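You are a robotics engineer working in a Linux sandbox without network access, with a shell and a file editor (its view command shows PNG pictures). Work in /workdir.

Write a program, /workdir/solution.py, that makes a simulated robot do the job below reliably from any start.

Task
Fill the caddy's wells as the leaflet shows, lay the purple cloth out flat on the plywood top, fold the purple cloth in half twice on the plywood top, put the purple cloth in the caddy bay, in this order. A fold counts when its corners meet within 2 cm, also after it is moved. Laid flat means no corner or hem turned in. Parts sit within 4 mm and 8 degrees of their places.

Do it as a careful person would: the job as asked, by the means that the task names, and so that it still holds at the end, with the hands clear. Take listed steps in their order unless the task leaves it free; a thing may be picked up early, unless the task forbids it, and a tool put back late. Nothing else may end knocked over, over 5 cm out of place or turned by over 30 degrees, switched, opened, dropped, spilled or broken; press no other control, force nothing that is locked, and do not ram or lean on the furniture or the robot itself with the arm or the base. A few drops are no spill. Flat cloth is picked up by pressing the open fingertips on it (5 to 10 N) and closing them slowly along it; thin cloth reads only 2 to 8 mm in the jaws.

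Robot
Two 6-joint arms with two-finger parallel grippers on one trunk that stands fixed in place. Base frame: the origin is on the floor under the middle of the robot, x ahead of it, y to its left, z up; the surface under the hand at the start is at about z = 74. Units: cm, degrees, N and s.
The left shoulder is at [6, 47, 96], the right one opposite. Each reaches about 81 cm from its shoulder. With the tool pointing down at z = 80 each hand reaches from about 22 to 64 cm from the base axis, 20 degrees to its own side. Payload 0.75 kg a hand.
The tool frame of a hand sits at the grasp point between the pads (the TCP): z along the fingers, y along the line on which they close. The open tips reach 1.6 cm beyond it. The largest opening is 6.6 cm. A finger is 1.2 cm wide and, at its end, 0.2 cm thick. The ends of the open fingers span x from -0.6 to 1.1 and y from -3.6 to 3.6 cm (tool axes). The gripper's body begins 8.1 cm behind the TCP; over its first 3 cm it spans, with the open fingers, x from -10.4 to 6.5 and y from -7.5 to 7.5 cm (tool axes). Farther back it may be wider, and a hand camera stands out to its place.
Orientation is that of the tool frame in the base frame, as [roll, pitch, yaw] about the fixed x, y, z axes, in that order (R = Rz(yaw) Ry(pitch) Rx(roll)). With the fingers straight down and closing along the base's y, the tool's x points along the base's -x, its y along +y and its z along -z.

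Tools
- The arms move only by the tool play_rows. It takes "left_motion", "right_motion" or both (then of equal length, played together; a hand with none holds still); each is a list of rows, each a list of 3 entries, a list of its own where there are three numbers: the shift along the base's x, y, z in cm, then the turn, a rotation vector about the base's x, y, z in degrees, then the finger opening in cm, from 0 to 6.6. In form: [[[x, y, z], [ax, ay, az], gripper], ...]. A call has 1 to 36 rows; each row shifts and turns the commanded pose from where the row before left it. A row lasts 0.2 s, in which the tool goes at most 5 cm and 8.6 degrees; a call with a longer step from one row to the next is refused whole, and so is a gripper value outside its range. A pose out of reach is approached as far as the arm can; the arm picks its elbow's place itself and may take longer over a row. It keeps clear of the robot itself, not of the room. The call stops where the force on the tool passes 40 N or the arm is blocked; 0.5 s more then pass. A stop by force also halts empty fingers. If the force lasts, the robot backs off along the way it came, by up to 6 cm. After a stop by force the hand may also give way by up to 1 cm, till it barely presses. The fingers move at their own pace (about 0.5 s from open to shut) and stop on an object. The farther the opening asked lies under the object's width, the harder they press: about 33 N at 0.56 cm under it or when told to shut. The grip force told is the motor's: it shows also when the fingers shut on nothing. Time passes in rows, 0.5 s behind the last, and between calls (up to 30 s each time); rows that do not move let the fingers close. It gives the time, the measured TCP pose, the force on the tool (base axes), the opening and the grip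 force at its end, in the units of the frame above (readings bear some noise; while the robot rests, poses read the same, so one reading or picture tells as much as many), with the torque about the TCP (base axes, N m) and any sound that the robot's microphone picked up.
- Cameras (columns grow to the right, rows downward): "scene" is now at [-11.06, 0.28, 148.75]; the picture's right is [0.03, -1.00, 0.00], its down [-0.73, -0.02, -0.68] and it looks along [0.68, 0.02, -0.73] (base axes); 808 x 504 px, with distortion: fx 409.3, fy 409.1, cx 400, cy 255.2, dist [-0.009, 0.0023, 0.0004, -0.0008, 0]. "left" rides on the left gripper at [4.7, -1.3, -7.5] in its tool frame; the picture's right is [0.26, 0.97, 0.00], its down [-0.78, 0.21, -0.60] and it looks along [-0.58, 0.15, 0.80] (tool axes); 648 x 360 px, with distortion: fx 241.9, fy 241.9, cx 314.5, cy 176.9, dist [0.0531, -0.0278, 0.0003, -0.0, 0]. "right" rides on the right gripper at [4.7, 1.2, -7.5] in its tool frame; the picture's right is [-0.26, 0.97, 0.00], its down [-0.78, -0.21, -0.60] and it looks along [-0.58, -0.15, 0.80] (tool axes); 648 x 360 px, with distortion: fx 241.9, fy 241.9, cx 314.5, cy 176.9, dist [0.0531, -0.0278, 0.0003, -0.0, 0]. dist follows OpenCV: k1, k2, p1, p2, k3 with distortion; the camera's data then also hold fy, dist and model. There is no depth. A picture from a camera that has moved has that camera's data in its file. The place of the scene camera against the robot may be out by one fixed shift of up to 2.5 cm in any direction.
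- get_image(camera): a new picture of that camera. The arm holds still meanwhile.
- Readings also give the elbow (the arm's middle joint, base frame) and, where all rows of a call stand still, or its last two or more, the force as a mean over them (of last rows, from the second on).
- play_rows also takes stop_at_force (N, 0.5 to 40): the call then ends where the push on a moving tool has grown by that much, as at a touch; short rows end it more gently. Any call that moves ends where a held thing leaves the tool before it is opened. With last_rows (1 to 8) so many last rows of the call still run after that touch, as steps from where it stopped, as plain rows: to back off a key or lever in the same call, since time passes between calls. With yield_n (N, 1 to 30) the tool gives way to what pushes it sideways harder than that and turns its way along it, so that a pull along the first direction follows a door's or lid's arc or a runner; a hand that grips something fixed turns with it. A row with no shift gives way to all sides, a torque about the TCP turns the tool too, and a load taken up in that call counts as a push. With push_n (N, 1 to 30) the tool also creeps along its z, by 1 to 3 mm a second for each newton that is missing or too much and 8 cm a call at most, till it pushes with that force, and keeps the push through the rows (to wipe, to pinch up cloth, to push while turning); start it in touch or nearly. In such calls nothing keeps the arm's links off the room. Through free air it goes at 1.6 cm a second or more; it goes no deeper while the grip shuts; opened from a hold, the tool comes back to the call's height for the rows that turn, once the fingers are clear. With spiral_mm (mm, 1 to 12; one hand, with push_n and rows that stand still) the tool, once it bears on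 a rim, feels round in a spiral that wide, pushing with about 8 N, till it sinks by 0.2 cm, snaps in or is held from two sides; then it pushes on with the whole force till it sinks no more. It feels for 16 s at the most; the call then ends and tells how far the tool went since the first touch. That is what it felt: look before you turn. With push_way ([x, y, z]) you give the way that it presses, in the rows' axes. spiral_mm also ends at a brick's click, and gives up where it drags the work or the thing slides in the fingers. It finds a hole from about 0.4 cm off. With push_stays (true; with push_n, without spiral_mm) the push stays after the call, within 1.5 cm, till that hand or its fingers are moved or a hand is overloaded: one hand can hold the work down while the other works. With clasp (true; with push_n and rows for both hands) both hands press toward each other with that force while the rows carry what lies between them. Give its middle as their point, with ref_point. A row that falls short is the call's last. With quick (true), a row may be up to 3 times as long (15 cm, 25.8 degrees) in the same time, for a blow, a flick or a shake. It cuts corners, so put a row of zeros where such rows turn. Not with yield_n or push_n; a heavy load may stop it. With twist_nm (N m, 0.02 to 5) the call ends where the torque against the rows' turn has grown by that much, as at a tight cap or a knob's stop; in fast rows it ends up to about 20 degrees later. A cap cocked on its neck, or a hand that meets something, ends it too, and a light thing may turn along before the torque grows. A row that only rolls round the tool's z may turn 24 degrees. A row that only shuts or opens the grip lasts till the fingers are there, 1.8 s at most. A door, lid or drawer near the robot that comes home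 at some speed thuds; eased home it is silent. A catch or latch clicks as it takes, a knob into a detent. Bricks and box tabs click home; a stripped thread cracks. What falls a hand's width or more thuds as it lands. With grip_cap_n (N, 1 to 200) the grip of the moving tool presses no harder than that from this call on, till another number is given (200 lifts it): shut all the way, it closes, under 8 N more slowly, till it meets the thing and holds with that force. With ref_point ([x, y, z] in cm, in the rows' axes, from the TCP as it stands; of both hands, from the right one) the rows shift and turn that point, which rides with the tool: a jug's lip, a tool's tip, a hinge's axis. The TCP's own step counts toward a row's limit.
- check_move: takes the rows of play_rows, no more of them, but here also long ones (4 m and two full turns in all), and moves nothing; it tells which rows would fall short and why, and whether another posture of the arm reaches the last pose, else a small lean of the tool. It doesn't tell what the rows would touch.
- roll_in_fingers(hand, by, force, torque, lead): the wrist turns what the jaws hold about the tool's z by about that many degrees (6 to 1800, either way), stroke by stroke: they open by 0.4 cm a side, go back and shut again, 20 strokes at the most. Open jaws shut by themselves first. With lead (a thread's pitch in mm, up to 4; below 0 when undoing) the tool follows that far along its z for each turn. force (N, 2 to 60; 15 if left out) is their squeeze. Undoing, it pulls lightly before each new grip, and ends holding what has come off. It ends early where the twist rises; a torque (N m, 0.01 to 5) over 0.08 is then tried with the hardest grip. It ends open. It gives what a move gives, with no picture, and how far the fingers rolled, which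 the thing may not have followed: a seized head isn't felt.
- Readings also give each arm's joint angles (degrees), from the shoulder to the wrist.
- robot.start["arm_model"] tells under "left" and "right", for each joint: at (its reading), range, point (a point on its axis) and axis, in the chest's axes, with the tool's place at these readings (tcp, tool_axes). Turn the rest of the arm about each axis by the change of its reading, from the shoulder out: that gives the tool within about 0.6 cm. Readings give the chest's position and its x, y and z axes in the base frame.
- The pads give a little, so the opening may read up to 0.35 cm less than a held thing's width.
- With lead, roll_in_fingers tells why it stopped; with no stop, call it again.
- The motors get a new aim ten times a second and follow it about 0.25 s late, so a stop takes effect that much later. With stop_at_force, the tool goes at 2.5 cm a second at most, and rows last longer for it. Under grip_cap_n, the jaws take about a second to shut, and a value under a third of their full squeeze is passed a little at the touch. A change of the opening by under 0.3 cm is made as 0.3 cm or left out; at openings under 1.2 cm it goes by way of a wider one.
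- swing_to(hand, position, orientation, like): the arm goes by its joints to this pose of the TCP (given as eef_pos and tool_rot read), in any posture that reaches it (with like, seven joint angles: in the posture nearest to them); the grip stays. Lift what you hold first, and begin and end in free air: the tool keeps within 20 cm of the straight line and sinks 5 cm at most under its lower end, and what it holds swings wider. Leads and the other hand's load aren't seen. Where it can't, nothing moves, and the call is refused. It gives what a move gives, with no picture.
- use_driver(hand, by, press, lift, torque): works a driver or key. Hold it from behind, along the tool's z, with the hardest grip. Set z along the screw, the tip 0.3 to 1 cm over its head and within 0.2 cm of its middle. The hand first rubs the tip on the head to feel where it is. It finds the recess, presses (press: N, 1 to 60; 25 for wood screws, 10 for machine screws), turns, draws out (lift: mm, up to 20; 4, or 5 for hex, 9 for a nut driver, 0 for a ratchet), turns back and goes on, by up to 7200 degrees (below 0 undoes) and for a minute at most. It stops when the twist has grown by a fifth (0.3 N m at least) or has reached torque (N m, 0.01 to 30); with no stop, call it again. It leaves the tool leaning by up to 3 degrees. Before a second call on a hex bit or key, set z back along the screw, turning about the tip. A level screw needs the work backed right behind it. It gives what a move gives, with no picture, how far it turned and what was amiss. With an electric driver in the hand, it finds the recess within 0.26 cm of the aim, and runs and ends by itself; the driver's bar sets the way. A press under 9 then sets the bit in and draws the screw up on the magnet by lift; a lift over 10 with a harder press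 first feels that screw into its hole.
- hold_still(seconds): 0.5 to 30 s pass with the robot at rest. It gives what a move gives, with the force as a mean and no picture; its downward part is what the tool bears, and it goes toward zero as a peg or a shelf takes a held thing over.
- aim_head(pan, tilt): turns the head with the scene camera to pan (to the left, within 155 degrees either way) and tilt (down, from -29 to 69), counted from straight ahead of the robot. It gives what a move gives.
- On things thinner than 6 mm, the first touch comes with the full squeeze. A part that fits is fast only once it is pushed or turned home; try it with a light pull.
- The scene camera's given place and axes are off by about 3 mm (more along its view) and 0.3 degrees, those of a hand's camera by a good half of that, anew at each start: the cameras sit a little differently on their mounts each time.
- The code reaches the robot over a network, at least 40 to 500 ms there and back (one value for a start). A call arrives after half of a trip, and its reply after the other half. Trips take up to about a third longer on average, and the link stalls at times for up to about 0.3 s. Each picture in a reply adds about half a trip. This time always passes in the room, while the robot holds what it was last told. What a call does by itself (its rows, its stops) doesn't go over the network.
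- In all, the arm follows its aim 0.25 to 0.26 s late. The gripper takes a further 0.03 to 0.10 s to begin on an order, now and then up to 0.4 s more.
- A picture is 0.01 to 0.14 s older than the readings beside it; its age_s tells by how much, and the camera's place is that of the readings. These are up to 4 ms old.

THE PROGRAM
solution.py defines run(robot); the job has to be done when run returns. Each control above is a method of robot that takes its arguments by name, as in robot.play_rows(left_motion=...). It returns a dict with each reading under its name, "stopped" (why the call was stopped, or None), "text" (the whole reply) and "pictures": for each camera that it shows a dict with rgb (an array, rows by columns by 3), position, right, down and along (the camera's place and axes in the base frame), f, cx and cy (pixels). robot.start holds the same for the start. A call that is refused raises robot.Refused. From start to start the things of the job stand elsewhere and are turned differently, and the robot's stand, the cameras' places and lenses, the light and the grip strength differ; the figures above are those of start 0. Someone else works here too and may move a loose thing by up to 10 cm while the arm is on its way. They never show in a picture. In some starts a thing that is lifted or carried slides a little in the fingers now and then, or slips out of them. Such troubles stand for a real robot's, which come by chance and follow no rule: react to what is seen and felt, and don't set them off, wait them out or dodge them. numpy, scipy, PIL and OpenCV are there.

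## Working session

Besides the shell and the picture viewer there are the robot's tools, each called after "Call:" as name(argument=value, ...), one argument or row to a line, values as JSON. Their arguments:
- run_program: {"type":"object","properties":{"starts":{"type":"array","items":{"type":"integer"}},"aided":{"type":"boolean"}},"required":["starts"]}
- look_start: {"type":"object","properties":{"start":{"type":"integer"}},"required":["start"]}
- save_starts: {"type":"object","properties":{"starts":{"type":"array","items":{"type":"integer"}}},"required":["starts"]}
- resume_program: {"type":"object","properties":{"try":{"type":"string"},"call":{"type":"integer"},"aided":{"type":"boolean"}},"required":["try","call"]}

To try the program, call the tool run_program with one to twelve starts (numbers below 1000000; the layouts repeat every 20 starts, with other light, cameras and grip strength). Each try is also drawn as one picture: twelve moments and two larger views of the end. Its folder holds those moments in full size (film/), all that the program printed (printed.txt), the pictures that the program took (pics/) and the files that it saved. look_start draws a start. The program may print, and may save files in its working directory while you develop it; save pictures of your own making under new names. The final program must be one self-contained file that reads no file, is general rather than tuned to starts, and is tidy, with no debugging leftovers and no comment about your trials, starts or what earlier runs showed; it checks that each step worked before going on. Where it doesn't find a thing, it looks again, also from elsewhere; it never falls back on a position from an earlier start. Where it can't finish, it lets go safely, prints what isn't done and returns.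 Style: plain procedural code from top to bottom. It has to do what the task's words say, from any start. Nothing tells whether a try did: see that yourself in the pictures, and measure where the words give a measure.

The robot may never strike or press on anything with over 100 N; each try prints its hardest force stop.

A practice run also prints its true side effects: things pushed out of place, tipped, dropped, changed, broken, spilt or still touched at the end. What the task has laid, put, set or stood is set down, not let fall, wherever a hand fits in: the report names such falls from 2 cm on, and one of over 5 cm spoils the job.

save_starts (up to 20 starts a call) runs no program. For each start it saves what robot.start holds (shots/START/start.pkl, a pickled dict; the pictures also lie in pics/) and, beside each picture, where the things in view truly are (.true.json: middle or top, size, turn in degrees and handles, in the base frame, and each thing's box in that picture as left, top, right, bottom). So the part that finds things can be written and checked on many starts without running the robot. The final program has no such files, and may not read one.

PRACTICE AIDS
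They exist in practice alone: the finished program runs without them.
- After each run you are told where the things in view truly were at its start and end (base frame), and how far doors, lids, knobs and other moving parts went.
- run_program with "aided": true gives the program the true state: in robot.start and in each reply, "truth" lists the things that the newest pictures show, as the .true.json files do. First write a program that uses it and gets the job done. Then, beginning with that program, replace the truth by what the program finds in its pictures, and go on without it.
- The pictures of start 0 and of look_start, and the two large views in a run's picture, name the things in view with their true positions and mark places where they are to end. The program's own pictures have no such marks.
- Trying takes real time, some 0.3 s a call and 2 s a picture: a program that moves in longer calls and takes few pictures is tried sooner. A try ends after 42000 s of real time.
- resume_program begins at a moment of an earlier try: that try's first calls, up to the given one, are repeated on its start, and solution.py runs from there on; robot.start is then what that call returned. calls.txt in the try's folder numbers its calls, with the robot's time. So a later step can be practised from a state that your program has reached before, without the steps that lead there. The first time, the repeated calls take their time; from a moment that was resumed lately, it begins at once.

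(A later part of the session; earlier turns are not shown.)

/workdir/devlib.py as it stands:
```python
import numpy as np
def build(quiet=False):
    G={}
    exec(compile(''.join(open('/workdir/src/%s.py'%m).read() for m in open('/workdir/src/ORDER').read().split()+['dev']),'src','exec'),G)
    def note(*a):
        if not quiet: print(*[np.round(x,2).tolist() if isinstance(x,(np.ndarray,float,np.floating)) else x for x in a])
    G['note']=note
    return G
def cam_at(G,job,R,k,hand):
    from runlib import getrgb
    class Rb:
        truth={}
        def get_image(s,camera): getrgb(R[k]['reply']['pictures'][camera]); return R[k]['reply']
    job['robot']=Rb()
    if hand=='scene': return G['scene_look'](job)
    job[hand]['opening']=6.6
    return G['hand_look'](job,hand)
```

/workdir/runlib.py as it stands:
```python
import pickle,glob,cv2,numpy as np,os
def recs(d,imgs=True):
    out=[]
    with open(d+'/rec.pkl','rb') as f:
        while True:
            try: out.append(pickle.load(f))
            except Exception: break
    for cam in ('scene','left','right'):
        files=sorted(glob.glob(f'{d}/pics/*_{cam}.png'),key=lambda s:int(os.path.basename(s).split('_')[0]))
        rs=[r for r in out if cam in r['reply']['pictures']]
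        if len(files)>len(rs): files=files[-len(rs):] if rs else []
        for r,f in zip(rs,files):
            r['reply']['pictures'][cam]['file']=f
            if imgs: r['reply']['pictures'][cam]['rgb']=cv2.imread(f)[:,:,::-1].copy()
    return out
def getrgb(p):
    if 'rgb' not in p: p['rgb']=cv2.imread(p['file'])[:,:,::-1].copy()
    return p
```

```bash
cd /workdir && for s in 154 155 157 158 163; do echo == $s; awk '/GAPS flat/{buf=""} {buf=buf"\n"$0} END{print buf}' runs/045_start$s/log.txt | grep -E "FLAPS|GAPS (flat|fold|end)|DRIFT|overhang|STOPPED" | cut -c1-200 | grep -v "FLAPS gathered" | head -24; done
```

```text
== 154
[534 1193 1447] GAPS flat [29.0, 28.6, 29.4, 28.9, 41.7, 40.3] [[26.3, 11.2, 74.1], [26.2, 40.2, 74.1], [55.1, 41.4, 74.1], [55.7, 12.8, 74.1]] top 75.1
[547 1226 1489] FLAPS tent 1 left tip [40.5, 39.7, 75.5] hold 0.22 B[-12.7, 1.2, 0.0] C[13.3, 1.1, 0.0] top 77.0
[547 1226 1489] FLAPS tent 1 right tip [41.7, 14.1, 76.2] hold 0.2 A[-13.0, -2.7, 0.0] D[11.4, -2.1, 0.0] top 77.0
[548 1230 1501] FLAPS hang 1 left tip [51.9, 40.9, 89.0] hold 0.22 B[-1.3, 1.1, 1.6] C[-1.2, 0.5, 1.4] top 90.3
[548 1230 1501] FLAPS hang 1 right tip [51.3, 14.8, 88.5] hold 0.2 A[-0.5, -2.0, 0.8] D[4.1, -0.9, 5.4] top 90.3
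[549 1234 1513] FLAPS laid 1 left tip [29.3, 41.0, 75.0] hold 0.24 B[13.0, 0.9, 0.0] C[13.6, 0.5, 0.1] top 76.5
[549 1234 1513] FLAPS laid 1 right tip [29.2, 15.1, 75.4] hold 0.22 A[12.6, -2.9, 0.0] D[9.9, -2.4, 0.2] top 76.5
[554 1248 1526] GAPS fold1 [29.7, 29.1, 2.6, 0.7, 29.3, 29.5] [[41.8, 12.2, 74.1], [42.2, 41.9, 74.1], [42.8, 41.5, 74.2], [39.2, 12.6, 74.3]] top 76.4
[563 1270 1555] overhang 1.93 -1.13 seen 1.87
[569 1279 1560] FLAPS open left tip [38.0, 70.5, 74.8] hold 6.0 A[5.7, -27.0, 0.0] B[5.2, 2.5, -0.5] C[5.8, 2.1, 0.0] D[3.1, -26.8, 0.2] top 76.4
[572 1282 1569] FLAPS shut left tip [38.1, 71.7, 74.6] hold 0.22 A[5.7, -27.9, 0.0] B[5.1, 1.6, 0.1] C[5.7, 1.2, 0.6] D[3.1, -27.7, 0.2] top 76.4
[575 1287 1583] DRIFT [0.01, 0.01]
[575 1287 1583] FLAPS arc 2 left tip [37.8, 58.3, 85.2] hold 0.22 A[5.7, -14.6, 0.0] B[5.0, 0.2, 12.4] C[5.6, -0.5, 12.1] D[3.1, -14.3, 0.2] top 86.6
[579 1293 1597] FLAPS laid 2 left tip [37.6, 44.5, 75.5] hold 0.22 A[5.7, -1.3, 0.0] B[4.9, -1.4, 1.9] C[5.5, -1.5, 1.5] D[3.0, -1.6, 0.1] top 77.8
[583 1300 1607] GAPS fold2 [1.3, 2.3, 2.7, 0.7, 0.6, 1.9] [[43.2, 43.1, 74.1], [42.2, 43.1, 74.9], [42.8, 42.9, 74.5], [40.5, 42.8, 74.2]] top 77.7
[604 1354 1714] overhang 2.27 0.62 seen 2.16
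[611 1364 1721] FLAPS open left tip [34.3, 70.4, 74.8] hold 5.95 A[-5.1, 3.3, -0.9] B[-4.9, 2.4, 0.6] C[-5.0, 3.3, 0.3] D[-2.3, 3.4, -1.0] top 76.4
[614 1367 1729] FLAPS shut left tip [34.5, 71.7, 74.7] hold 0.41 A[-4.9, 2.7, -0.2] B[-5.1, 1.5, 1.1] C[-5.0, 2.3, 1.3] D[-2.2, 2.5, 0.8] top 76.5
[619 1377 1761] FLAPS hung 3 left tip [38.5, -11.2, 91.9] hold 0.39 A[-0.7, 4.3, 16.1] B[-5.7, 0.5, 19.2] C[-5.6, 1.2, 19.7] D[-2.8, 2.1, 19.0] top 93.9
[622 1380 1771] FLAPS landed 3 left tip [38.8, -6.0, 84.8] hold 0.39 A[-2.5, 4.5, 10.3] B[-5.7, 0.4, 12.0] C[-5.7, 0.7, 12.7] D[-2.8, 1.7, 12.3] top 86.9
[625 1385 1784] FLAPS laid 3 left tip [38.7, 0.7, 76.3] hold 0.39 A[-4.5, 3.8, 1.4] B[-5.4, 1.5, 2.9] C[-5.4, 2.1, 3.3] D[-2.6, 2.3, 2.9] top 78.1
[631 1400 1799] GAPS end [2.0, 3.2, 2.5, 1.0, 1.1, 3.7] [[33.8, 4.7, 74.5], [33.1, 2.9, 75.0], [33.2, 3.9, 74.9], [36.3, 4.7, 74.5]] top 77.8
== 155
[403 846 1008] GAPS flat [29.1, 29.2, 29.4, 29.3, 41.4, 41.3] [[52.0, 0.0, 74.1], [23.0, -1.9, 74.1], [20.9, 27.3, 74.1], [50.0, 29.3, 74.1]] top 75.0
[412 876 1058] FLAPS tent 1 left tip [36.2, 27.1, 75.0] hold 0.22 C[-13.3, 1.7, 0.0] D[12.5, 1.3, 0.0] top 76.1
[412 876 1058] FLAPS tent 1 right tip [37.8, 0.5, 74.9] hold 0.25 A[12.8, -1.4, 0.0] B[-12.7, -1.3, 0.0] top 76.1
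[413 880 1069] FLAPS hang 1 left tip [51.4, 28.1, 89.6] hold 0.22 C[-2.2, 2.3, 2.0] D[-2.0, 0.5, 3.2] top 90.7
[413 880 1069] FLAPS hang 1 right tip [50.6, 1.0, 87.4] hold 0.25 A[1.8, 0.1, 0.5] B[1.6, 0.9, 0.6] top 90.7
[414 884 1083] FLAPS laid 1 left tip [28.8, 28.4, 75.1] hold 0.22 C[12.6, 1.6, 0.1] D[11.6, -0.1, 0.1] top 76.1
[414 884 1083] FLAPS laid 1 right tip [28.5, 1.1, 74.5] hold 0.25 A[13.3, -1.0, 0.1] B[13.4, -0.9, 0.0] top 76.1
[419 896 1097] GAPS fold1 [0.2, 2.0, 28.0, 29.4, 29.6, 27.8] [[42.1, 0.3, 74.2], [42.2, 0.5, 74.1], [41.4, 29.9, 74.2], [40.3, 28.2, 74.2]] top 75.4
[428 919 1129] overhang 1.72 -0.23 seen 2.44
[434 928 1135] FLAPS open left tip [37.0, 59.8, 75.1] hold 5.99 A[4.8, -26.9, 0.1] B[4.9, -26.8, 0.0] C[4.6, 2.8, -0.2] D[3.4, 1.0, 0.1] top 75.2
[437 935 1149] FLAPS shut left tip [37.0, 60.4, 74.6] hold 0.34 A[4.8, -27.6, 0.1] B[4.9, -27.5, 0.0] C[4.7, 2.2, 0.0] D[3.4, 0.4, 0.2] top 75.2
[440 940 1160] DRIFT [0.0, 0.0]
[440 940 1160] FLAPS arc 2 left tip [37.1, 47.0, 85.1] hold 0.28 A[4.7, -14.1, 0.1] B[4.8, -14.0, 0.0] C[3.9, 2.3, 12.8] D[3.3, 1.3, 10.8] top 86.9
[444 945 1176] FLAPS laid 2 left tip [37.1, 33.3, 75.5] hold 0.28 A[4.7, -0.7, 0.1] B[4.8, -0.5, 0.0] C[3.8, -0.2, 4.2] D[3.4, 0.4, 2.0] top 78.3
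[448 952 1186] GAPS fold2 [0.3, 2.3, 1.8, 2.5, 2.2, 2.0] [[41.8, 32.5, 74.3], [41.9, 32.7, 74.1], [41.6, 31.4, 76.2], [40.5, 33.2, 75.4]] top 76.2
[469 1002 1303] overhang 2.13 0.12 seen 2.11
[475 1010 1310] FLAPS open left tip [33.6, 59.9, 75.1] hold 5.99 A[-5.4, 1.4, 0.2] B[-5.5, 1.2, 0.0] C[-5.5, 2.3, 1.7] D[-4.1, 0.8, 1.2] top 75.9
[478 1013 1320] FLAPS shut left tip [33.7, 60.4, 74.9] hold 0.39 A[-5.4, 1.2, 0.2] B[-5.5, 1.0, 0.0] C[-5.2, 1.9, 2.6] D[-3.9, 0.5, 1.7] top 76.7
[483 1026 1372] FLAPS hung 3 left tip [29.5, -21.4, 92.3] hold 0.39 A[-2.2, 3.5, 15.9] B[-1.4, 3.3, 14.8] C[-5.3, 1.4, 19.6] D[-3.5, -0.0, 17.2] top 94.0
[486 1029 1382] FLAPS landed 3 left tip [29.5, -16.5, 85.1] hold 0.39 A[-2.5, 3.9, 9.6] B[-2.7, 3.7, 8.8] C[-5.5, 0.9, 12.5] D[-3.4, 0.1, 9.9] top 86.8
[489 1033 1397] FLAPS laid 3 left tip [29.6, -9.6, 76.3] hold 0.39 A[-4.9, 2.0, 1.5] B[-4.9, 1.7, 1.2] C[-5.0, 0.3, 4.7] D[-3.5, -0.7, 2.3] top 78.8
[495 1048 1414] GAPS end [0.3, 2.5, 2.6, 2.0, 1.9, 2.6] [[24.4, -7.5, 74.7], [24.3, -7.8, 74.6], [24.2, -7.7, 76.6], [26.1, -9.2, 75.8]] top 76.6
== 157
[524 1299 1762] GAPS flat [28.5, 28.9, 28.9, 29.4, 40.8, 41.0] [[30.1, 30.6, 74.4], [58.5, 33.3, 74.1], [61.1, 4.0, 74.8], [32.3, 1.8, 74.8]] top 75.2
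[534 1337 1821] FLAPS tent 1 left tip [45.2, 31.5, 75.5] hold 0.2 A[-13.4, 0.5, 0.2] B[12.2, 1.0, 0.0] top 76.5
[534 1337 1821] FLAPS tent 1 right tip [47.2, 5.1, 75.2] hold 0.23 C[12.7, -2.0, 0.6] D[-12.3, -2.4, 0.3] top 76.5
[535 1340 1829] FLAPS hang 1 left tip [54.7, 32.6, 89.1] hold 0.2 A[-2.6, 0.7, 1.7] B[-1.8, -0.7, 3.0] top 90.1
[535 1340 1829] FLAPS hang 1 right tip [54.3, 5.8, 88.1] hold 0.23 C[1.6, -1.0, 0.7] D[-0.8, -1.3, 0.8] top 90.1
[536 1344 1842] FLAPS laid 1 left tip [32.3, 32.7, 75.1] hold 0.2 A[12.5, 0.8, 0.0] B[12.7, 0.6, 0.0] top 76.1
[536 1344 1842] FLAPS laid 1 right tip [32.0, 6.0, 75.0] hold 0.23 C[12.9, -2.4, 0.6] D[12.6, -2.4, 0.0] top 76.1
[541 1362 1870] GAPS fold1 [0.3, 0.7, 29.8, 29.5, 29.7, 29.6] [[44.7, 33.5, 74.1], [44.9, 33.3, 74.1], [44.8, 3.8, 74.7], [44.5, 3.7, 74.1]] top 75.6
[550 1387 1898] overhang 1.71 -1.95 seen 1.9
[557 1398 1905] FLAPS open left tip [42.5, 63.6, 74.8] hold 5.99 A[4.0, 1.9, -0.2] B[4.2, 1.8, -0.2] C[4.4, -27.7, 0.6] D[4.1, -27.8, 0.0] top 75.4
[560 1406 1921] FLAPS shut left tip [42.5, 64.6, 74.4] hold 0.31 A[4.1, 1.0, -0.1] B[4.2, 0.8, 0.0] C[4.4, -28.7, 0.6] D[4.1, -28.8, 0.0] top 75.5
[563 1412 1932] DRIFT [0.04, 0.03]
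[563 1412 1932] FLAPS arc 2 left tip [42.1, 50.9, 85.1] hold 0.29 A[3.6, 1.4, 12.4] B[3.3, 0.3, 10.8] C[4.4, -14.9, 0.6] D[4.1, -15.0, 0.0] top 86.5
[567 1418 1949] FLAPS laid 2 left tip [41.8, 36.9, 75.5] hold 0.29 A[3.9, -0.6, 3.4] B[3.2, -0.1, 2.6] C[4.1, -1.7, 0.6] D[3.9, -1.7, 0.0] top 77.5
[571 1427 1957] GAPS fold2 [1.4, 0.5, 3.1, 2.4, 2.6, 2.7] [[45.5, 35.4, 77.2], [44.8, 36.3, 76.4], [45.8, 35.1, 74.6], [45.6, 35.1, 74.1]] top 77.2
[592 1481 2078] overhang 2.2 -0.65 seen 2.17
[599 1492 2085] FLAPS open left tip [39.0, 63.5, 74.8] hold 5.96 A[-5.5, 1.8, 2.8] B[-4.9, 1.1, 2.1] C[-5.6, 1.9, -0.4] D[-5.5, 1.8, -0.9] top 76.9
[602 1495 2096] FLAPS shut left tip [39.3, 64.7, 74.8] hold 0.4 A[-5.5, 0.6, 3.1] B[-4.8, 0.0, 2.4] C[-5.6, 1.2, 0.2] D[-5.3, 1.2, -0.4] top 77.2
[607 1507 2137] FLAPS hung 3 left tip [43.1, -18.2, 92.2] hold 0.38 A[-5.5, 1.2, 19.5] B[-4.4, 0.1, 18.8] C[-4.5, 2.4, 17.5] D[-2.6, 2.8, 15.6] top 93.7
[610 1511 2151] FLAPS landed 3 left tip [43.4, -13.1, 85.3] hold 0.38 A[-5.5, 1.3, 12.3] B[-4.7, 0.1, 11.2] C[-4.3, 2.8, 10.8] D[-2.7, 3.4, 9.8] top 86.8
[613 1515 2167] FLAPS laid 3 left tip [43.1, -6.1, 75.8] hold 0.38 A[-5.1, -0.2, 4.1] B[-4.2, -0.6, 3.1] C[-4.7, 2.2, 1.7] D[-4.4, 2.4, 1.1] top 78.2
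[619 1532 2183] GAPS end [1.4, 0.4, 3.4, 2.9, 3.1, 3.0] [[38.0, -4.8, 77.6], [38.8, -5.5, 76.7], [38.0, -3.5, 74.8], [38.2, -3.5, 74.5]] top 77.6
== 158
[234 418 461] GAPS flat [29.1, 29.5, 29.2, 29.3, 41.5, 41.3] [[25.1, 34.2, 74.1], [25.1, 5.1, 74.7], [54.4, 4.8, 74.3], [54.3, 34.3, 74.1]] top 74.9
[245 445 501] FLAPS tent 1 left tip [39.6, 33.2, 75.5] hold 0.2 A[-12.8, 1.5, 0.0] D[13.4, 1.2, 0.0] top 76.7
[245 445 501] FLAPS tent 1 right tip [39.8, 6.6, 75.5] hold 0.24 B[-12.9, -1.5, 0.6] C[13.2, -1.9, 0.1] top 76.7
[246 449 512] FLAPS hang 1 left tip [51.5, 34.3, 89.0] hold 0.2 A[-1.2, 1.2, 1.5] D[-1.1, 1.1, 1.4] top 90.2
[246 449 512] FLAPS hang 1 right tip [51.3, 7.6, 88.7] hold 0.22 B[-3.9, -0.1, 1.9] C[1.4, -1.4, 1.4] top 90.2
[247 453 526] FLAPS laid 1 left tip [28.8, 34.3, 75.0] hold 0.2 A[12.9, 1.5, 0.0] D[13.5, 1.2, 0.1] top 76.1
[247 453 526] FLAPS laid 1 right tip [28.6, 7.8, 75.2] hold 0.22 B[11.5, -0.2, 0.0] C[13.3, -1.9, 0.2] top 76.1
[252 466 542] GAPS fold1 [28.3, 29.5, 0.6, 2.5, 29.9, 27.9] [[41.9, 35.8, 74.1], [40.2, 7.6, 74.1], [42.0, 5.9, 74.3], [42.4, 35.4, 74.2]] top 75.3
[261 488 573] overhang 1.61 -0.63 seen 1.75
[267 502 592] overhang 1.8 -1.52 seen 1.77
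[273 510 598] FLAPS open left tip [37.4, 65.7, 75.1] hold 5.97 A[4.9, 2.4, -0.5] B[3.6, -25.9, 0.0] C[5.4, -27.4, 0.2] D[5.6, 2.1, -0.3] top 75.0
[276 513 605] FLAPS shut left tip [37.4, 66.3, 74.7] hold 0.26 A[4.9, 2.0, 0.5] B[3.7, -26.4, 0.0] C[5.5, -28.0, 0.2] D[5.5, 1.6, 0.5] top 75.1
[279 518 620] DRIFT [0.01, -0.0]
[279 518 620] FLAPS arc 2 left tip [36.9, 53.1, 85.0] hold 0.24 A[5.1, -0.3, 12.8] B[3.9, -13.1, 0.0] C[5.6, -14.8, 0.2] D[4.7, -2.8, 11.5] top 86.9
[284 524 642] FLAPS laid 2 left tip [36.9, 39.3, 75.5] hold 0.24 A[4.7, -1.9, 2.1] B[3.6, 0.6, 0.0] C[5.3, -1.0, 0.1] D[5.2, -1.8, 1.1] top 76.8
[288 531 652] GAPS fold2 [3.1, 1.1, 0.5, 2.4, 1.3, 3.2] [[41.7, 37.1, 74.7], [40.5, 39.9, 74.1], [42.2, 38.2, 74.1], [42.2, 37.2, 74.5]] top 75.9
[309 582 786] overhang 2.54 0.09 seen 2.46
[315 590 791] FLAPS open left tip [33.3, 65.1, 75.0] hold 6.0 A[-5.1, 2.9, 0.5] B[-3.5, 0.5, 0.0] C[-5.3, 2.0, 0.0] D[-5.3, 2.9, 0.3] top 75.9
[318 593 798] FLAPS shut left tip [33.4, 66.1, 74.8] hold 0.41 A[-5.0, 2.2, 0.8] B[-3.7, -0.2, 0.0] C[-5.3, 1.4, -0.1] D[-5.3, 2.2, 0.6] top 75.9
[323 602 834] FLAPS hung 3 left tip [34.2, -16.8, 91.8] hold 0.39 A[-4.5, 2.7, 18.5] B[-1.6, 2.0, 14.9] C[-3.7, 3.6, 15.9] D[-4.1, 3.7, 16.8] top 93.8
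[326 605 849] FLAPS landed 3 left tip [34.2, -11.7, 85.0] hold 0.39 A[-4.7, 2.1, 12.2] B[-1.8, 2.6, 8.9] C[-4.0, 3.8, 10.4] D[-4.4, 3.5, 11.2] top 87.0
[329 609 863] FLAPS laid 3 left tip [34.3, -4.8, 76.1] hold 0.39 A[-4.9, 2.3, 2.7] B[-3.4, 1.6, 0.4] C[-5.0, 2.5, 1.8] D[-5.4, 2.4, 2.3] top 77.8
[335 624 882] GAPS end [2.3, 0.3, 0.4, 2.4, 0.5, 2.5] [[28.9, -2.3, 75.2], [30.6, -3.6, 74.5], [28.8, -2.0, 74.8], [28.9, -1.9, 75.1]] top 75.9
== 163
[261 482 604] GAPS flat [29.2, 29.4, 28.5, 29.4, 41.5, 40.9] [[20.6, 9.3, 74.1], [23.1, 38.4, 74.6], [52.4, 35.9, 74.2], [49.0, 6.7, 74.1]] top 75.3
[272 512 657] FLAPS tent 1 left tip [38.0, 36.5, 75.4] hold 0.23 B[-13.2, 1.0, 0.5] C[13.1, 1.3, 0.0] top 76.6
[272 512 657] FLAPS tent 1 right tip [35.4, 9.8, 75.2] hold 0.23 A[-13.5, -1.7, 0.0] D[12.7, -1.7, 0.0] top 76.6
[273 516 669] FLAPS hang 1 left tip [51.4, 37.5, 89.2] hold 0.23 B[-1.2, 0.5, 1.8] C[-0.9, 1.0, 1.5] top 90.4
[273 516 669] FLAPS hang 1 right tip [51.2, 10.9, 88.8] hold 0.23 A[0.6, -1.8, 1.9] D[2.6, -1.0, 2.6] top 90.4
[274 520 683] FLAPS laid 1 left tip [28.9, 37.6, 75.1] hold 0.23 B[12.7, 1.1, 0.0] C[13.2, 1.2, 0.5] top 76.3
[274 520 683] FLAPS laid 1 right tip [28.8, 10.9, 75.1] hold 0.23 A[12.7, -2.0, 0.0] D[13.0, -1.9, 0.3] top 76.3
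[279 532 696] GAPS fold1 [29.8, 29.8, 0.4, 0.7, 29.9, 29.7] [[41.4, 8.9, 74.1], [41.6, 38.7, 74.1], [42.1, 38.8, 74.6], [41.7, 9.0, 74.4]] top 75.4
[288 553 724] overhang 1.79 -1.32 seen 2.28
[294 561 730] FLAPS open left tip [37.1, 67.8, 74.7] hold 6.06 A[4.7, -28.0, 0.0] B[4.7, 1.7, -0.3] C[5.4, 1.9, 0.5] D[4.8, -27.8, 0.3] top 75.4
[297 563 736] FLAPS shut left tip [36.9, 69.0, 74.5] hold 0.23 A[4.9, -29.1, 0.0] B[4.9, 0.7, -0.3] C[5.6, 0.8, 0.7] D[5.2, -29.0, 0.3] top 75.4
[300 567 748] DRIFT [-0.0, -0.01]
[300 567 748] FLAPS arc 2 left tip [36.8, 54.9, 85.6] hold 0.23 A[4.7, -15.0, 0.0] B[4.9, -0.1, 12.3] C[5.4, -0.5, 12.7] D[5.0, -14.9, 0.3] top 86.8
[304 572 765] FLAPS laid 2 left tip [36.4, 40.4, 75.6] hold 0.23 A[4.7, -0.6, 0.0] B[4.8, -1.0, 1.5] C[5.3, -1.8, 0.8] D[5.0, -0.6, 0.2] top 76.6
[308 579 774] GAPS fold2 [1.1, 1.3, 0.3, 1.0, 1.4, 0.9] [[41.1, 39.7, 74.1], [41.4, 39.3, 75.1], [41.6, 38.5, 74.5], [41.3, 39.8, 74.3]] top 76.0
[329 626 909] overhang 1.92 0.1 seen 1.73
[335 633 914] FLAPS open left tip [33.2, 67.6, 74.8] hold 5.95 A[-5.1, 1.5, 0.0] B[-5.7, 1.6, 1.1] C[-5.7, 2.5, 0.2] D[-5.3, 1.4, 0.1] top 76.1
[338 635 923] FLAPS shut left tip [33.3, 69.1, 74.7] hold 0.42 A[-5.0, 0.7, 0.0] B[-5.6, 0.7, 1.3] C[-5.6, 1.8, 0.7] D[-5.2, 0.6, 0.2] top 76.1
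[343 645 956] FLAPS hung 3 left tip [28.5, -13.3, 92.8] hold 0.39 A[-4.4, 2.3, 18.9] B[-5.3, 1.3, 19.4] C[-5.1, 2.7, 19.8] D[-4.7, 2.1, 18.9] top 94.4
[346 648 965] FLAPS landed 3 left tip [28.8, -8.3, 85.6] hold 0.39 A[-4.2, 2.6, 11.6] B[-5.1, 1.8, 12.0] C[-5.0, 2.8, 12.6] D[-4.5, 2.4, 11.6] top 87.3
[349 650 979] FLAPS laid 3 left tip [28.8, -1.4, 76.1] hold 0.39 A[-3.1, 3.2, 1.2] B[-5.0, 1.8, 1.6] C[-5.0, 3.0, 1.7] D[-3.2, 2.9, 1.3] top 77.6
[355 665 996] GAPS end [2.5, 1.3, 0.3, 1.3, 1.5, 2.1] [[24.7, 1.9, 74.5], [23.2, 0.2, 75.5], [23.3, 1.4, 74.9], [24.5, 1.7, 74.7]] top 76.1
```

```bash
cd /workdir && cat t87.py; python3 t87.py 045 | cut -c1-260
```

```text
# per corner: pinch history, defect at flat, place in fold 1, curl while hanging, laid offset
import re,ast,glob,sys,numpy as np
from t71 import arr,defects
rows=[]
for d in sorted(sum([glob.glob('runs/%s_start*'%r) for r in sys.argv[1:]],[])):
    try: L=open(d+'/log.txt').read().split('\n')
    except: continue
    c=None;P={k:[] for k in 'ABCD'};info={}
    for l in L:
        if ' SEE ' in l and '[[' in l: c=arr(l)
        elif ' gathered ' in l and c is not None and l.count('(')==1 and 'FLAPS' not in l and not info:
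            g=ast.literal_eval(l[l.index('[('):])[0];dd=np.linalg.norm(c[:,:2]-g[0][:2],axis=1);k=dd.argmin()
            if g[1]>.05:P['ABCD'[k]].append('%.1f/%.2f'%(dd[k],g[1]))
        elif 'GAPS flat' in l:
            c=arr(l);e=defects(c);m=c.mean(0)
            info={k:dict(e=e[i],z=c[i,2]-74.1,pos=('far ' if c[i,0]>m[0] else 'near')+('L' if c[i,1]>m[1] else 'R')) for i,k in enumerate('ABCD')}
        elif info and 'FLAPS' in l and any(t in l for t in ('tent 1','hang 1','laid 1')):
            tag=l.split()[4];tip=ast.literal_eval(re.search(r'tip (\[.*?\])',l).group(1))
            for k,v in re.findall(r'([ABCD])(\[.*?\])',l):
                v=np.array(ast.literal_eval(v));v[2]-=tip[2]-74.1;info[k][tag]=v
        elif 'GAPS fold1' in l and info:
            g=sorted(ast.literal_eval(re.search(r'fold1 (\[.*?\])',l).group(1)))
            c=arr(l)
            for i,k in enumerate('ABCD'):
                I=info[k]
                if 'hang' in I and 'tent' in I and 'laid' in I:
                    s=1 if I['pos'][-1]=='L' else -1
                    gap=np.sort(np.linalg.norm(c-c[i],axis=1))[1]
                    rows.append((len(P[k]),d[5:].replace('_start',':'),k,I['pos'],'e %.1f z %.1f'%(I['e'],I['z']),'hang short %4.1f in %4.1f'%(np.linalg.norm(I['tent'])-np.linalg.norm(I['hang']),s*(I['tent'][1]-I['hang'][1])),
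                      'laid short %4.1f in %4.1f'%(np.linalg.norm(I['tent'])-np.linalg.norm(I['laid']),s*(I['tent'][1]-I['laid'][1])),'gap %.1f'%gap,' '.join(P[k])))
            break
for r in sorted(rows,key=lambda r:(min(r[0],2),r[2] in 'BD')): print(*r)
0 045:152 A nearL e 0.2 z 0.0 hang short -0.5 in  0.3 laid short -0.0 in  0.4 gap 0.8 
0 045:152 C far R e 0.2 z 0.0 hang short -0.4 in  0.9 laid short -0.4 in -0.0 gap 0.9 
0 045:153 A far L e 0.3 z 0.0 hang short -0.7 in  0.4 laid short -0.2 in  0.3 gap 0.5 
0 045:153 C nearR e 0.1 z 0.0 hang short -0.8 in  1.4 laid short -0.7 in -0.0 gap 0.3 
0 045:154 A nearR e 0.3 z 0.0 hang short -0.3 in  0.7 laid short  0.4 in -0.2 gap 2.6 
0 045:156 A far L e 0.1 z 0.0 hang short -0.5 in -0.5 laid short -0.4 in -0.3 gap 0.6 
0 045:156 C nearR e 0.2 z 0.6 hang short -0.5 in  1.0 laid short -0.1 in  0.2 gap 0.6 
0 045:158 A nearL e 0.3 z 0.0 hang short -0.5 in  0.3 laid short -0.1 in  0.0 gap 0.6 
0 045:158 C far R e 0.1 z 0.2 hang short  0.1 in  0.5 laid short -0.1 in -0.0 gap 2.5 
0 045:159 C far R e 0.1 z 0.0 hang short -0.5 in  0.8 laid short -0.2 in -0.1 gap 0.5 
0 045:161 C far R e 0.0 z 0.0 hang short -0.8 in  1.5 laid short -0.2 in -0.0 gap 0.5 
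0 045:162 A nearL e 0.0 z 0.0 hang short -0.4 in  0.3 laid short -0.1 in -0.2 gap 1.0 
0 045:162 C far R e 0.0 z 0.1 hang short -0.2 in  0.6 laid short -0.5 in  0.1 gap 0.4 
0 045:163 C far L e 0.2 z 0.1 hang short -0.4 in  0.3 laid short -0.0 in  0.1 gap 0.7 
0 045:155 B nearR e 0.5 z 0.0 hang short -0.0 in  2.2 laid short -0.6 in  0.4 gap 0.2 
0 045:158 B nearR e 0.5 z 0.6 hang short -0.3 in  1.4 laid short  1.5 in  1.3 gap 2.5 
0 045:159 B nearR e 0.2 z 0.4 hang short  0.2 in  0.6 laid short  0.5 in -0.1 gap 0.5 
0 045:160 B far R e 1.5 z 0.0 hang short  0.6 in  1.2 laid short  0.1 in  0.4 gap 0.7 
1 045:154 C far L e 0.3 z 0.0 hang short -0.1 in  0.6 laid short -0.2 in  0.6 gap 0.7 2.7/0.26
1 045:155 A far R e 0.2 z 0.0 hang short -0.0 in  1.5 laid short -0.4 in  0.4 gap 0.2 4.7/0.87
1 045:155 C nearL e 0.3 z 0.0 hang short -0.4 in -0.6 laid short  0.7 in  0.1 gap 2.0 3.1/0.20
1 045:159 A nearL e 0.8 z 0.5 hang short -0.1 in -0.3 laid short  0.9 in -0.2 gap 0.5 3.4/0.24
1 045:161 A nearL e 0.0 z 0.0 hang short  0.0 in -0.2 laid short  0.9 in -0.2 gap 0.8 2.4/0.21
1 045:163 A nearR e 0.3 z 0.0 hang short  0.7 in -0.1 laid short  0.8 in -0.3 gap 0.4 1.1/0.23
1 045:152 B far L e 0.4 z 0.0 hang short -0.3 in -0.1 laid short -0.0 in  0.2 gap 0.8 3.0/0.24
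1 045:152 D nearR e 1.3 z 0.3 hang short -0.2 in  1.0 laid short  0.3 in -0.0 gap 0.9 2.6/0.82
1 045:153 B nearL e 0.8 z 0.0 hang short -0.5 in  0.1 laid short  0.6 in  0.0 gap 0.5 3.1/0.24
1 045:153 D far R e 0.2 z 0.4 hang short -0.2 in  1.2 laid short -0.2 in -0.2 gap 0.3 6.0/0.78
1 045:154 B nearL e 0.6 z 0.0 hang short -0.6 in  0.1 laid short -0.2 in  0.3 gap 0.7 3.0/0.14
1 045:155 D far L e 0.2 z 0.0 hang short  0.1 in  0.8 laid short  1.0 in  1.4 gap 2.0 1.9/0.39
1 045:156 B far R e 0.2 z 0.3 hang short -0.3 in  0.9 laid short -0.5 in  0.3 gap 0.6 3.1/1.08
1 045:158 D far L e 0.2 z 0.0 hang short -0.1 in  0.1 laid short -0.1 in  0.0 gap 0.6 2.9/0.27
1 045:159 D far L e 0.2 z 0.0 hang short -0.5 in -0.1 laid short -0.3 in  0.1 gap 0.5 2.1/0.84
1 045:161 B far L e 0.4 z 0.0 hang short -0.4 in  0.2 laid short -0.1 in  0.1 gap 0.8 2.3/0.13
1 045:161 D nearR e 0.1 z 0.0 hang short -0.5 in  2.4 laid short  0.4 in  0.1 gap 0.5 5.3/0.86
1 045:162 B nearR e 0.3 z 0.0 hang short -0.3 in  1.3 laid short -0.2 in  0.4 gap 0.4 3.2/0.87
1 045:162 D far L e 0.1 z 0.7 hang short -0.4 in  0.6 laid short -0.7 in  0.1 gap 1.0 1.1/0.84
1 045:163 B nearL e 0.2 z 0.5 hang short -0.1 in  0.5 laid short  0.5 in -0.1 gap 0.7 3.3/0.75
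1 045:163 D far R e 1.0 z 0.0 hang short  0.4 in  0.7 laid short -0.3 in -0.2 gap 0.4 1.2/0.70
3 045:157 A nearL e 0.9 z 0.3 hang short -0.1 in -0.2 laid short  0.9 in -0.3 gap 0.3 3.2/0.34 7.2/0.32 9.0/0.23
2 045:157 C far R e 0.2 z 0.7 hang short -0.6 in  1.0 laid short -0.3 in -0.4 gap 0.7 3.1/0.22 3.5/0.25
2 045:160 A nearR e 0.1 z 0.5 hang short -0.3 in  1.2 laid short -0.2 in  0.2 gap 0.7 2.9/0.25 2.7/0.23
2 045:160 C far L e 0.4 z 0.4 hang short -0.4 in -0.1 laid short -0.2 in  0.2 gap 0.6 8.7/0.85 6.6/0.87
2 045:154 D far R e 1.2 z 0.0 hang short  1.8 in  1.2 laid short  1.5 in -0.3 gap 2.6 2.6/0.71 4.9/0.83
3 045:156 D nearL e 0.8 z 0.0 hang short  0.0 in  0.6 laid short  0.7 in -0.2 gap 0.6 4.0/0.86 2.7/0.20 2.3/0.21
2 045:157 B far L e 0.4 z 0.0 hang short  0.2 in  1.7 laid short -0.4 in  0.4 gap 0.3 8.0/0.29 1.1/0.83
2 045:157 D nearR e 0.6 z 0.7 hang short -0.7 in  1.1 laid short -0.3 in -0.0 gap 0.7 3.9/0.81 5.1/0.88
2 045:160 D nearL e 0.5 z 0.6 hang short -0.2 in  0.4 laid short  0.2 in  0.0 gap 0.6 2.7/0.21 2.1/0.23
```

```bash
cd /workdir && cat t98.py; cat t86.py; ls runs/045_start158 runs/045_start158/film; tail -5 runs/045_start158/calls.txt
```

```text
# t98.py run:corner ... : that corner in every picture from the flat state till after fold 1 (zoomed)
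import re,ast,glob,sys,numpy as np,cv2
from runlib import *
import devlib
G=devlib.build(True)
rows=[]
for a in sys.argv[1:]:
    d,name=a.split(':');d='runs/'+d;R=recs(d,False);L=open(d+'/log.txt').read().split('\n')
    k0=[int(l[1:].split()[0]) for l in L if 'GAPS flat' in l][0];k1=[int(l[1:].split()[0]) for l in L if 'GAPS shoved' in l][0]
    ims=[]
    for k in range(k0-13,k1+9):
        for h,p in R[k]['reply']['pictures'].items():
            T=[t for t in R[k]['reply'].get('truth') or [] if t['name']=='purple cloth']
            if not T or 'file' not in p: continue
            cam=G['camera_of'](getrgb(p));pt=np.array(T[0]['own_corners']['ABCD'.index(name)])
            px=G['project'](cam,pt[None])[0];far=(pt-cam['pos'])@cam['axes'][2]
            if far<3 or not(0<px[0]<cam['rgb'].shape[1] and 0<px[1]<cam['rgb'].shape[0]): continue
            w=int(np.clip(cam['f'] if np.isscalar(cam['f']) else cam['f'][0],1,999)*16/far)
            im=cv2.getRectSubPix(cam['rgb'][:,:,::-1].astype(np.uint8).copy(),(w,w),(float(px[0]),float(px[1])))
            im=cv2.resize(im,(190,190),interpolation=cv2.INTER_CUBIC);im=np.clip(im*(200/np.percentile(im.mean(2),95)),0,255).astype(np.uint8)
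            cv2.putText(im,'%s %d %s z%.1f'%(d[-3:],k,h[0],pt[2]-74.1),(3,14),0,.5,(0,255,255),1);ims.append(im)
    rows.append(ims[:7]+[np.zeros_like(ims[0])]*(7-len(ims[:7])))
cv2.imwrite('tmp/a.png',np.vstack([np.hstack(r) for r in rows]))
# t86.py scale cols cam run:rec,... : whole pictures (last picture of that camera at or before the record)
import sys,cv2,numpy as np
from runlib import *
ims=[];sc=float(sys.argv[1]);cols=int(sys.argv[2]);cam=sys.argv[3]
for a in sys.argv[4:]:
    d,ks=a.split(':'); R=recs('runs/'+d,False)
    for k in map(int,ks.split(',')):
        while cam not in R[k]['reply']['pictures']: k-=1
        im=cv2.imread(R[k]['reply']['pictures'][cam]['file'])
        im=cv2.resize(im,None,fx=sc,fy=sc,interpolation=cv2.INTER_CUBIC); im=np.clip(im*(190/np.percentile(im.mean(2),90)),0,255).astype(np.uint8)
        cv2.putText(im,'%s %d'%(d[-3:],k),(3,14),0,.5,(0,255,255),1); ims.append(im)
ims+=[np.zeros_like(ims[0])]*(-len(ims)%cols)
cv2.imwrite('tmp/a.png',np.vstack([np.hstack(ims[i:i+cols]) for i in range(0,len(ims),cols)]))
runs/045_start158:
calls.txt
film
film.png
log.txt
pics
printed.txt
rec.pkl
solution.py

runs/045_start158/film:
00_0s.png
01_39s.png
02_85s.png
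03_125s.png
04_200s.png
05_279s.png
06_383s.png
07_492s.png
08_518s.png
09_582s.png
10_603s.png
11_624s.png
331 612.9 s play_rows
332 617.2 s play_rows
333 617.3 s get_image
334 622.7 s play_rows
335 623.8 s play_rows
```

```bash
cd /workdir && python3 t98.py 045_start154:D 045_start155:D 045_start158:B 045_start157:A 045_start160:B
```

```text
(no output)
```

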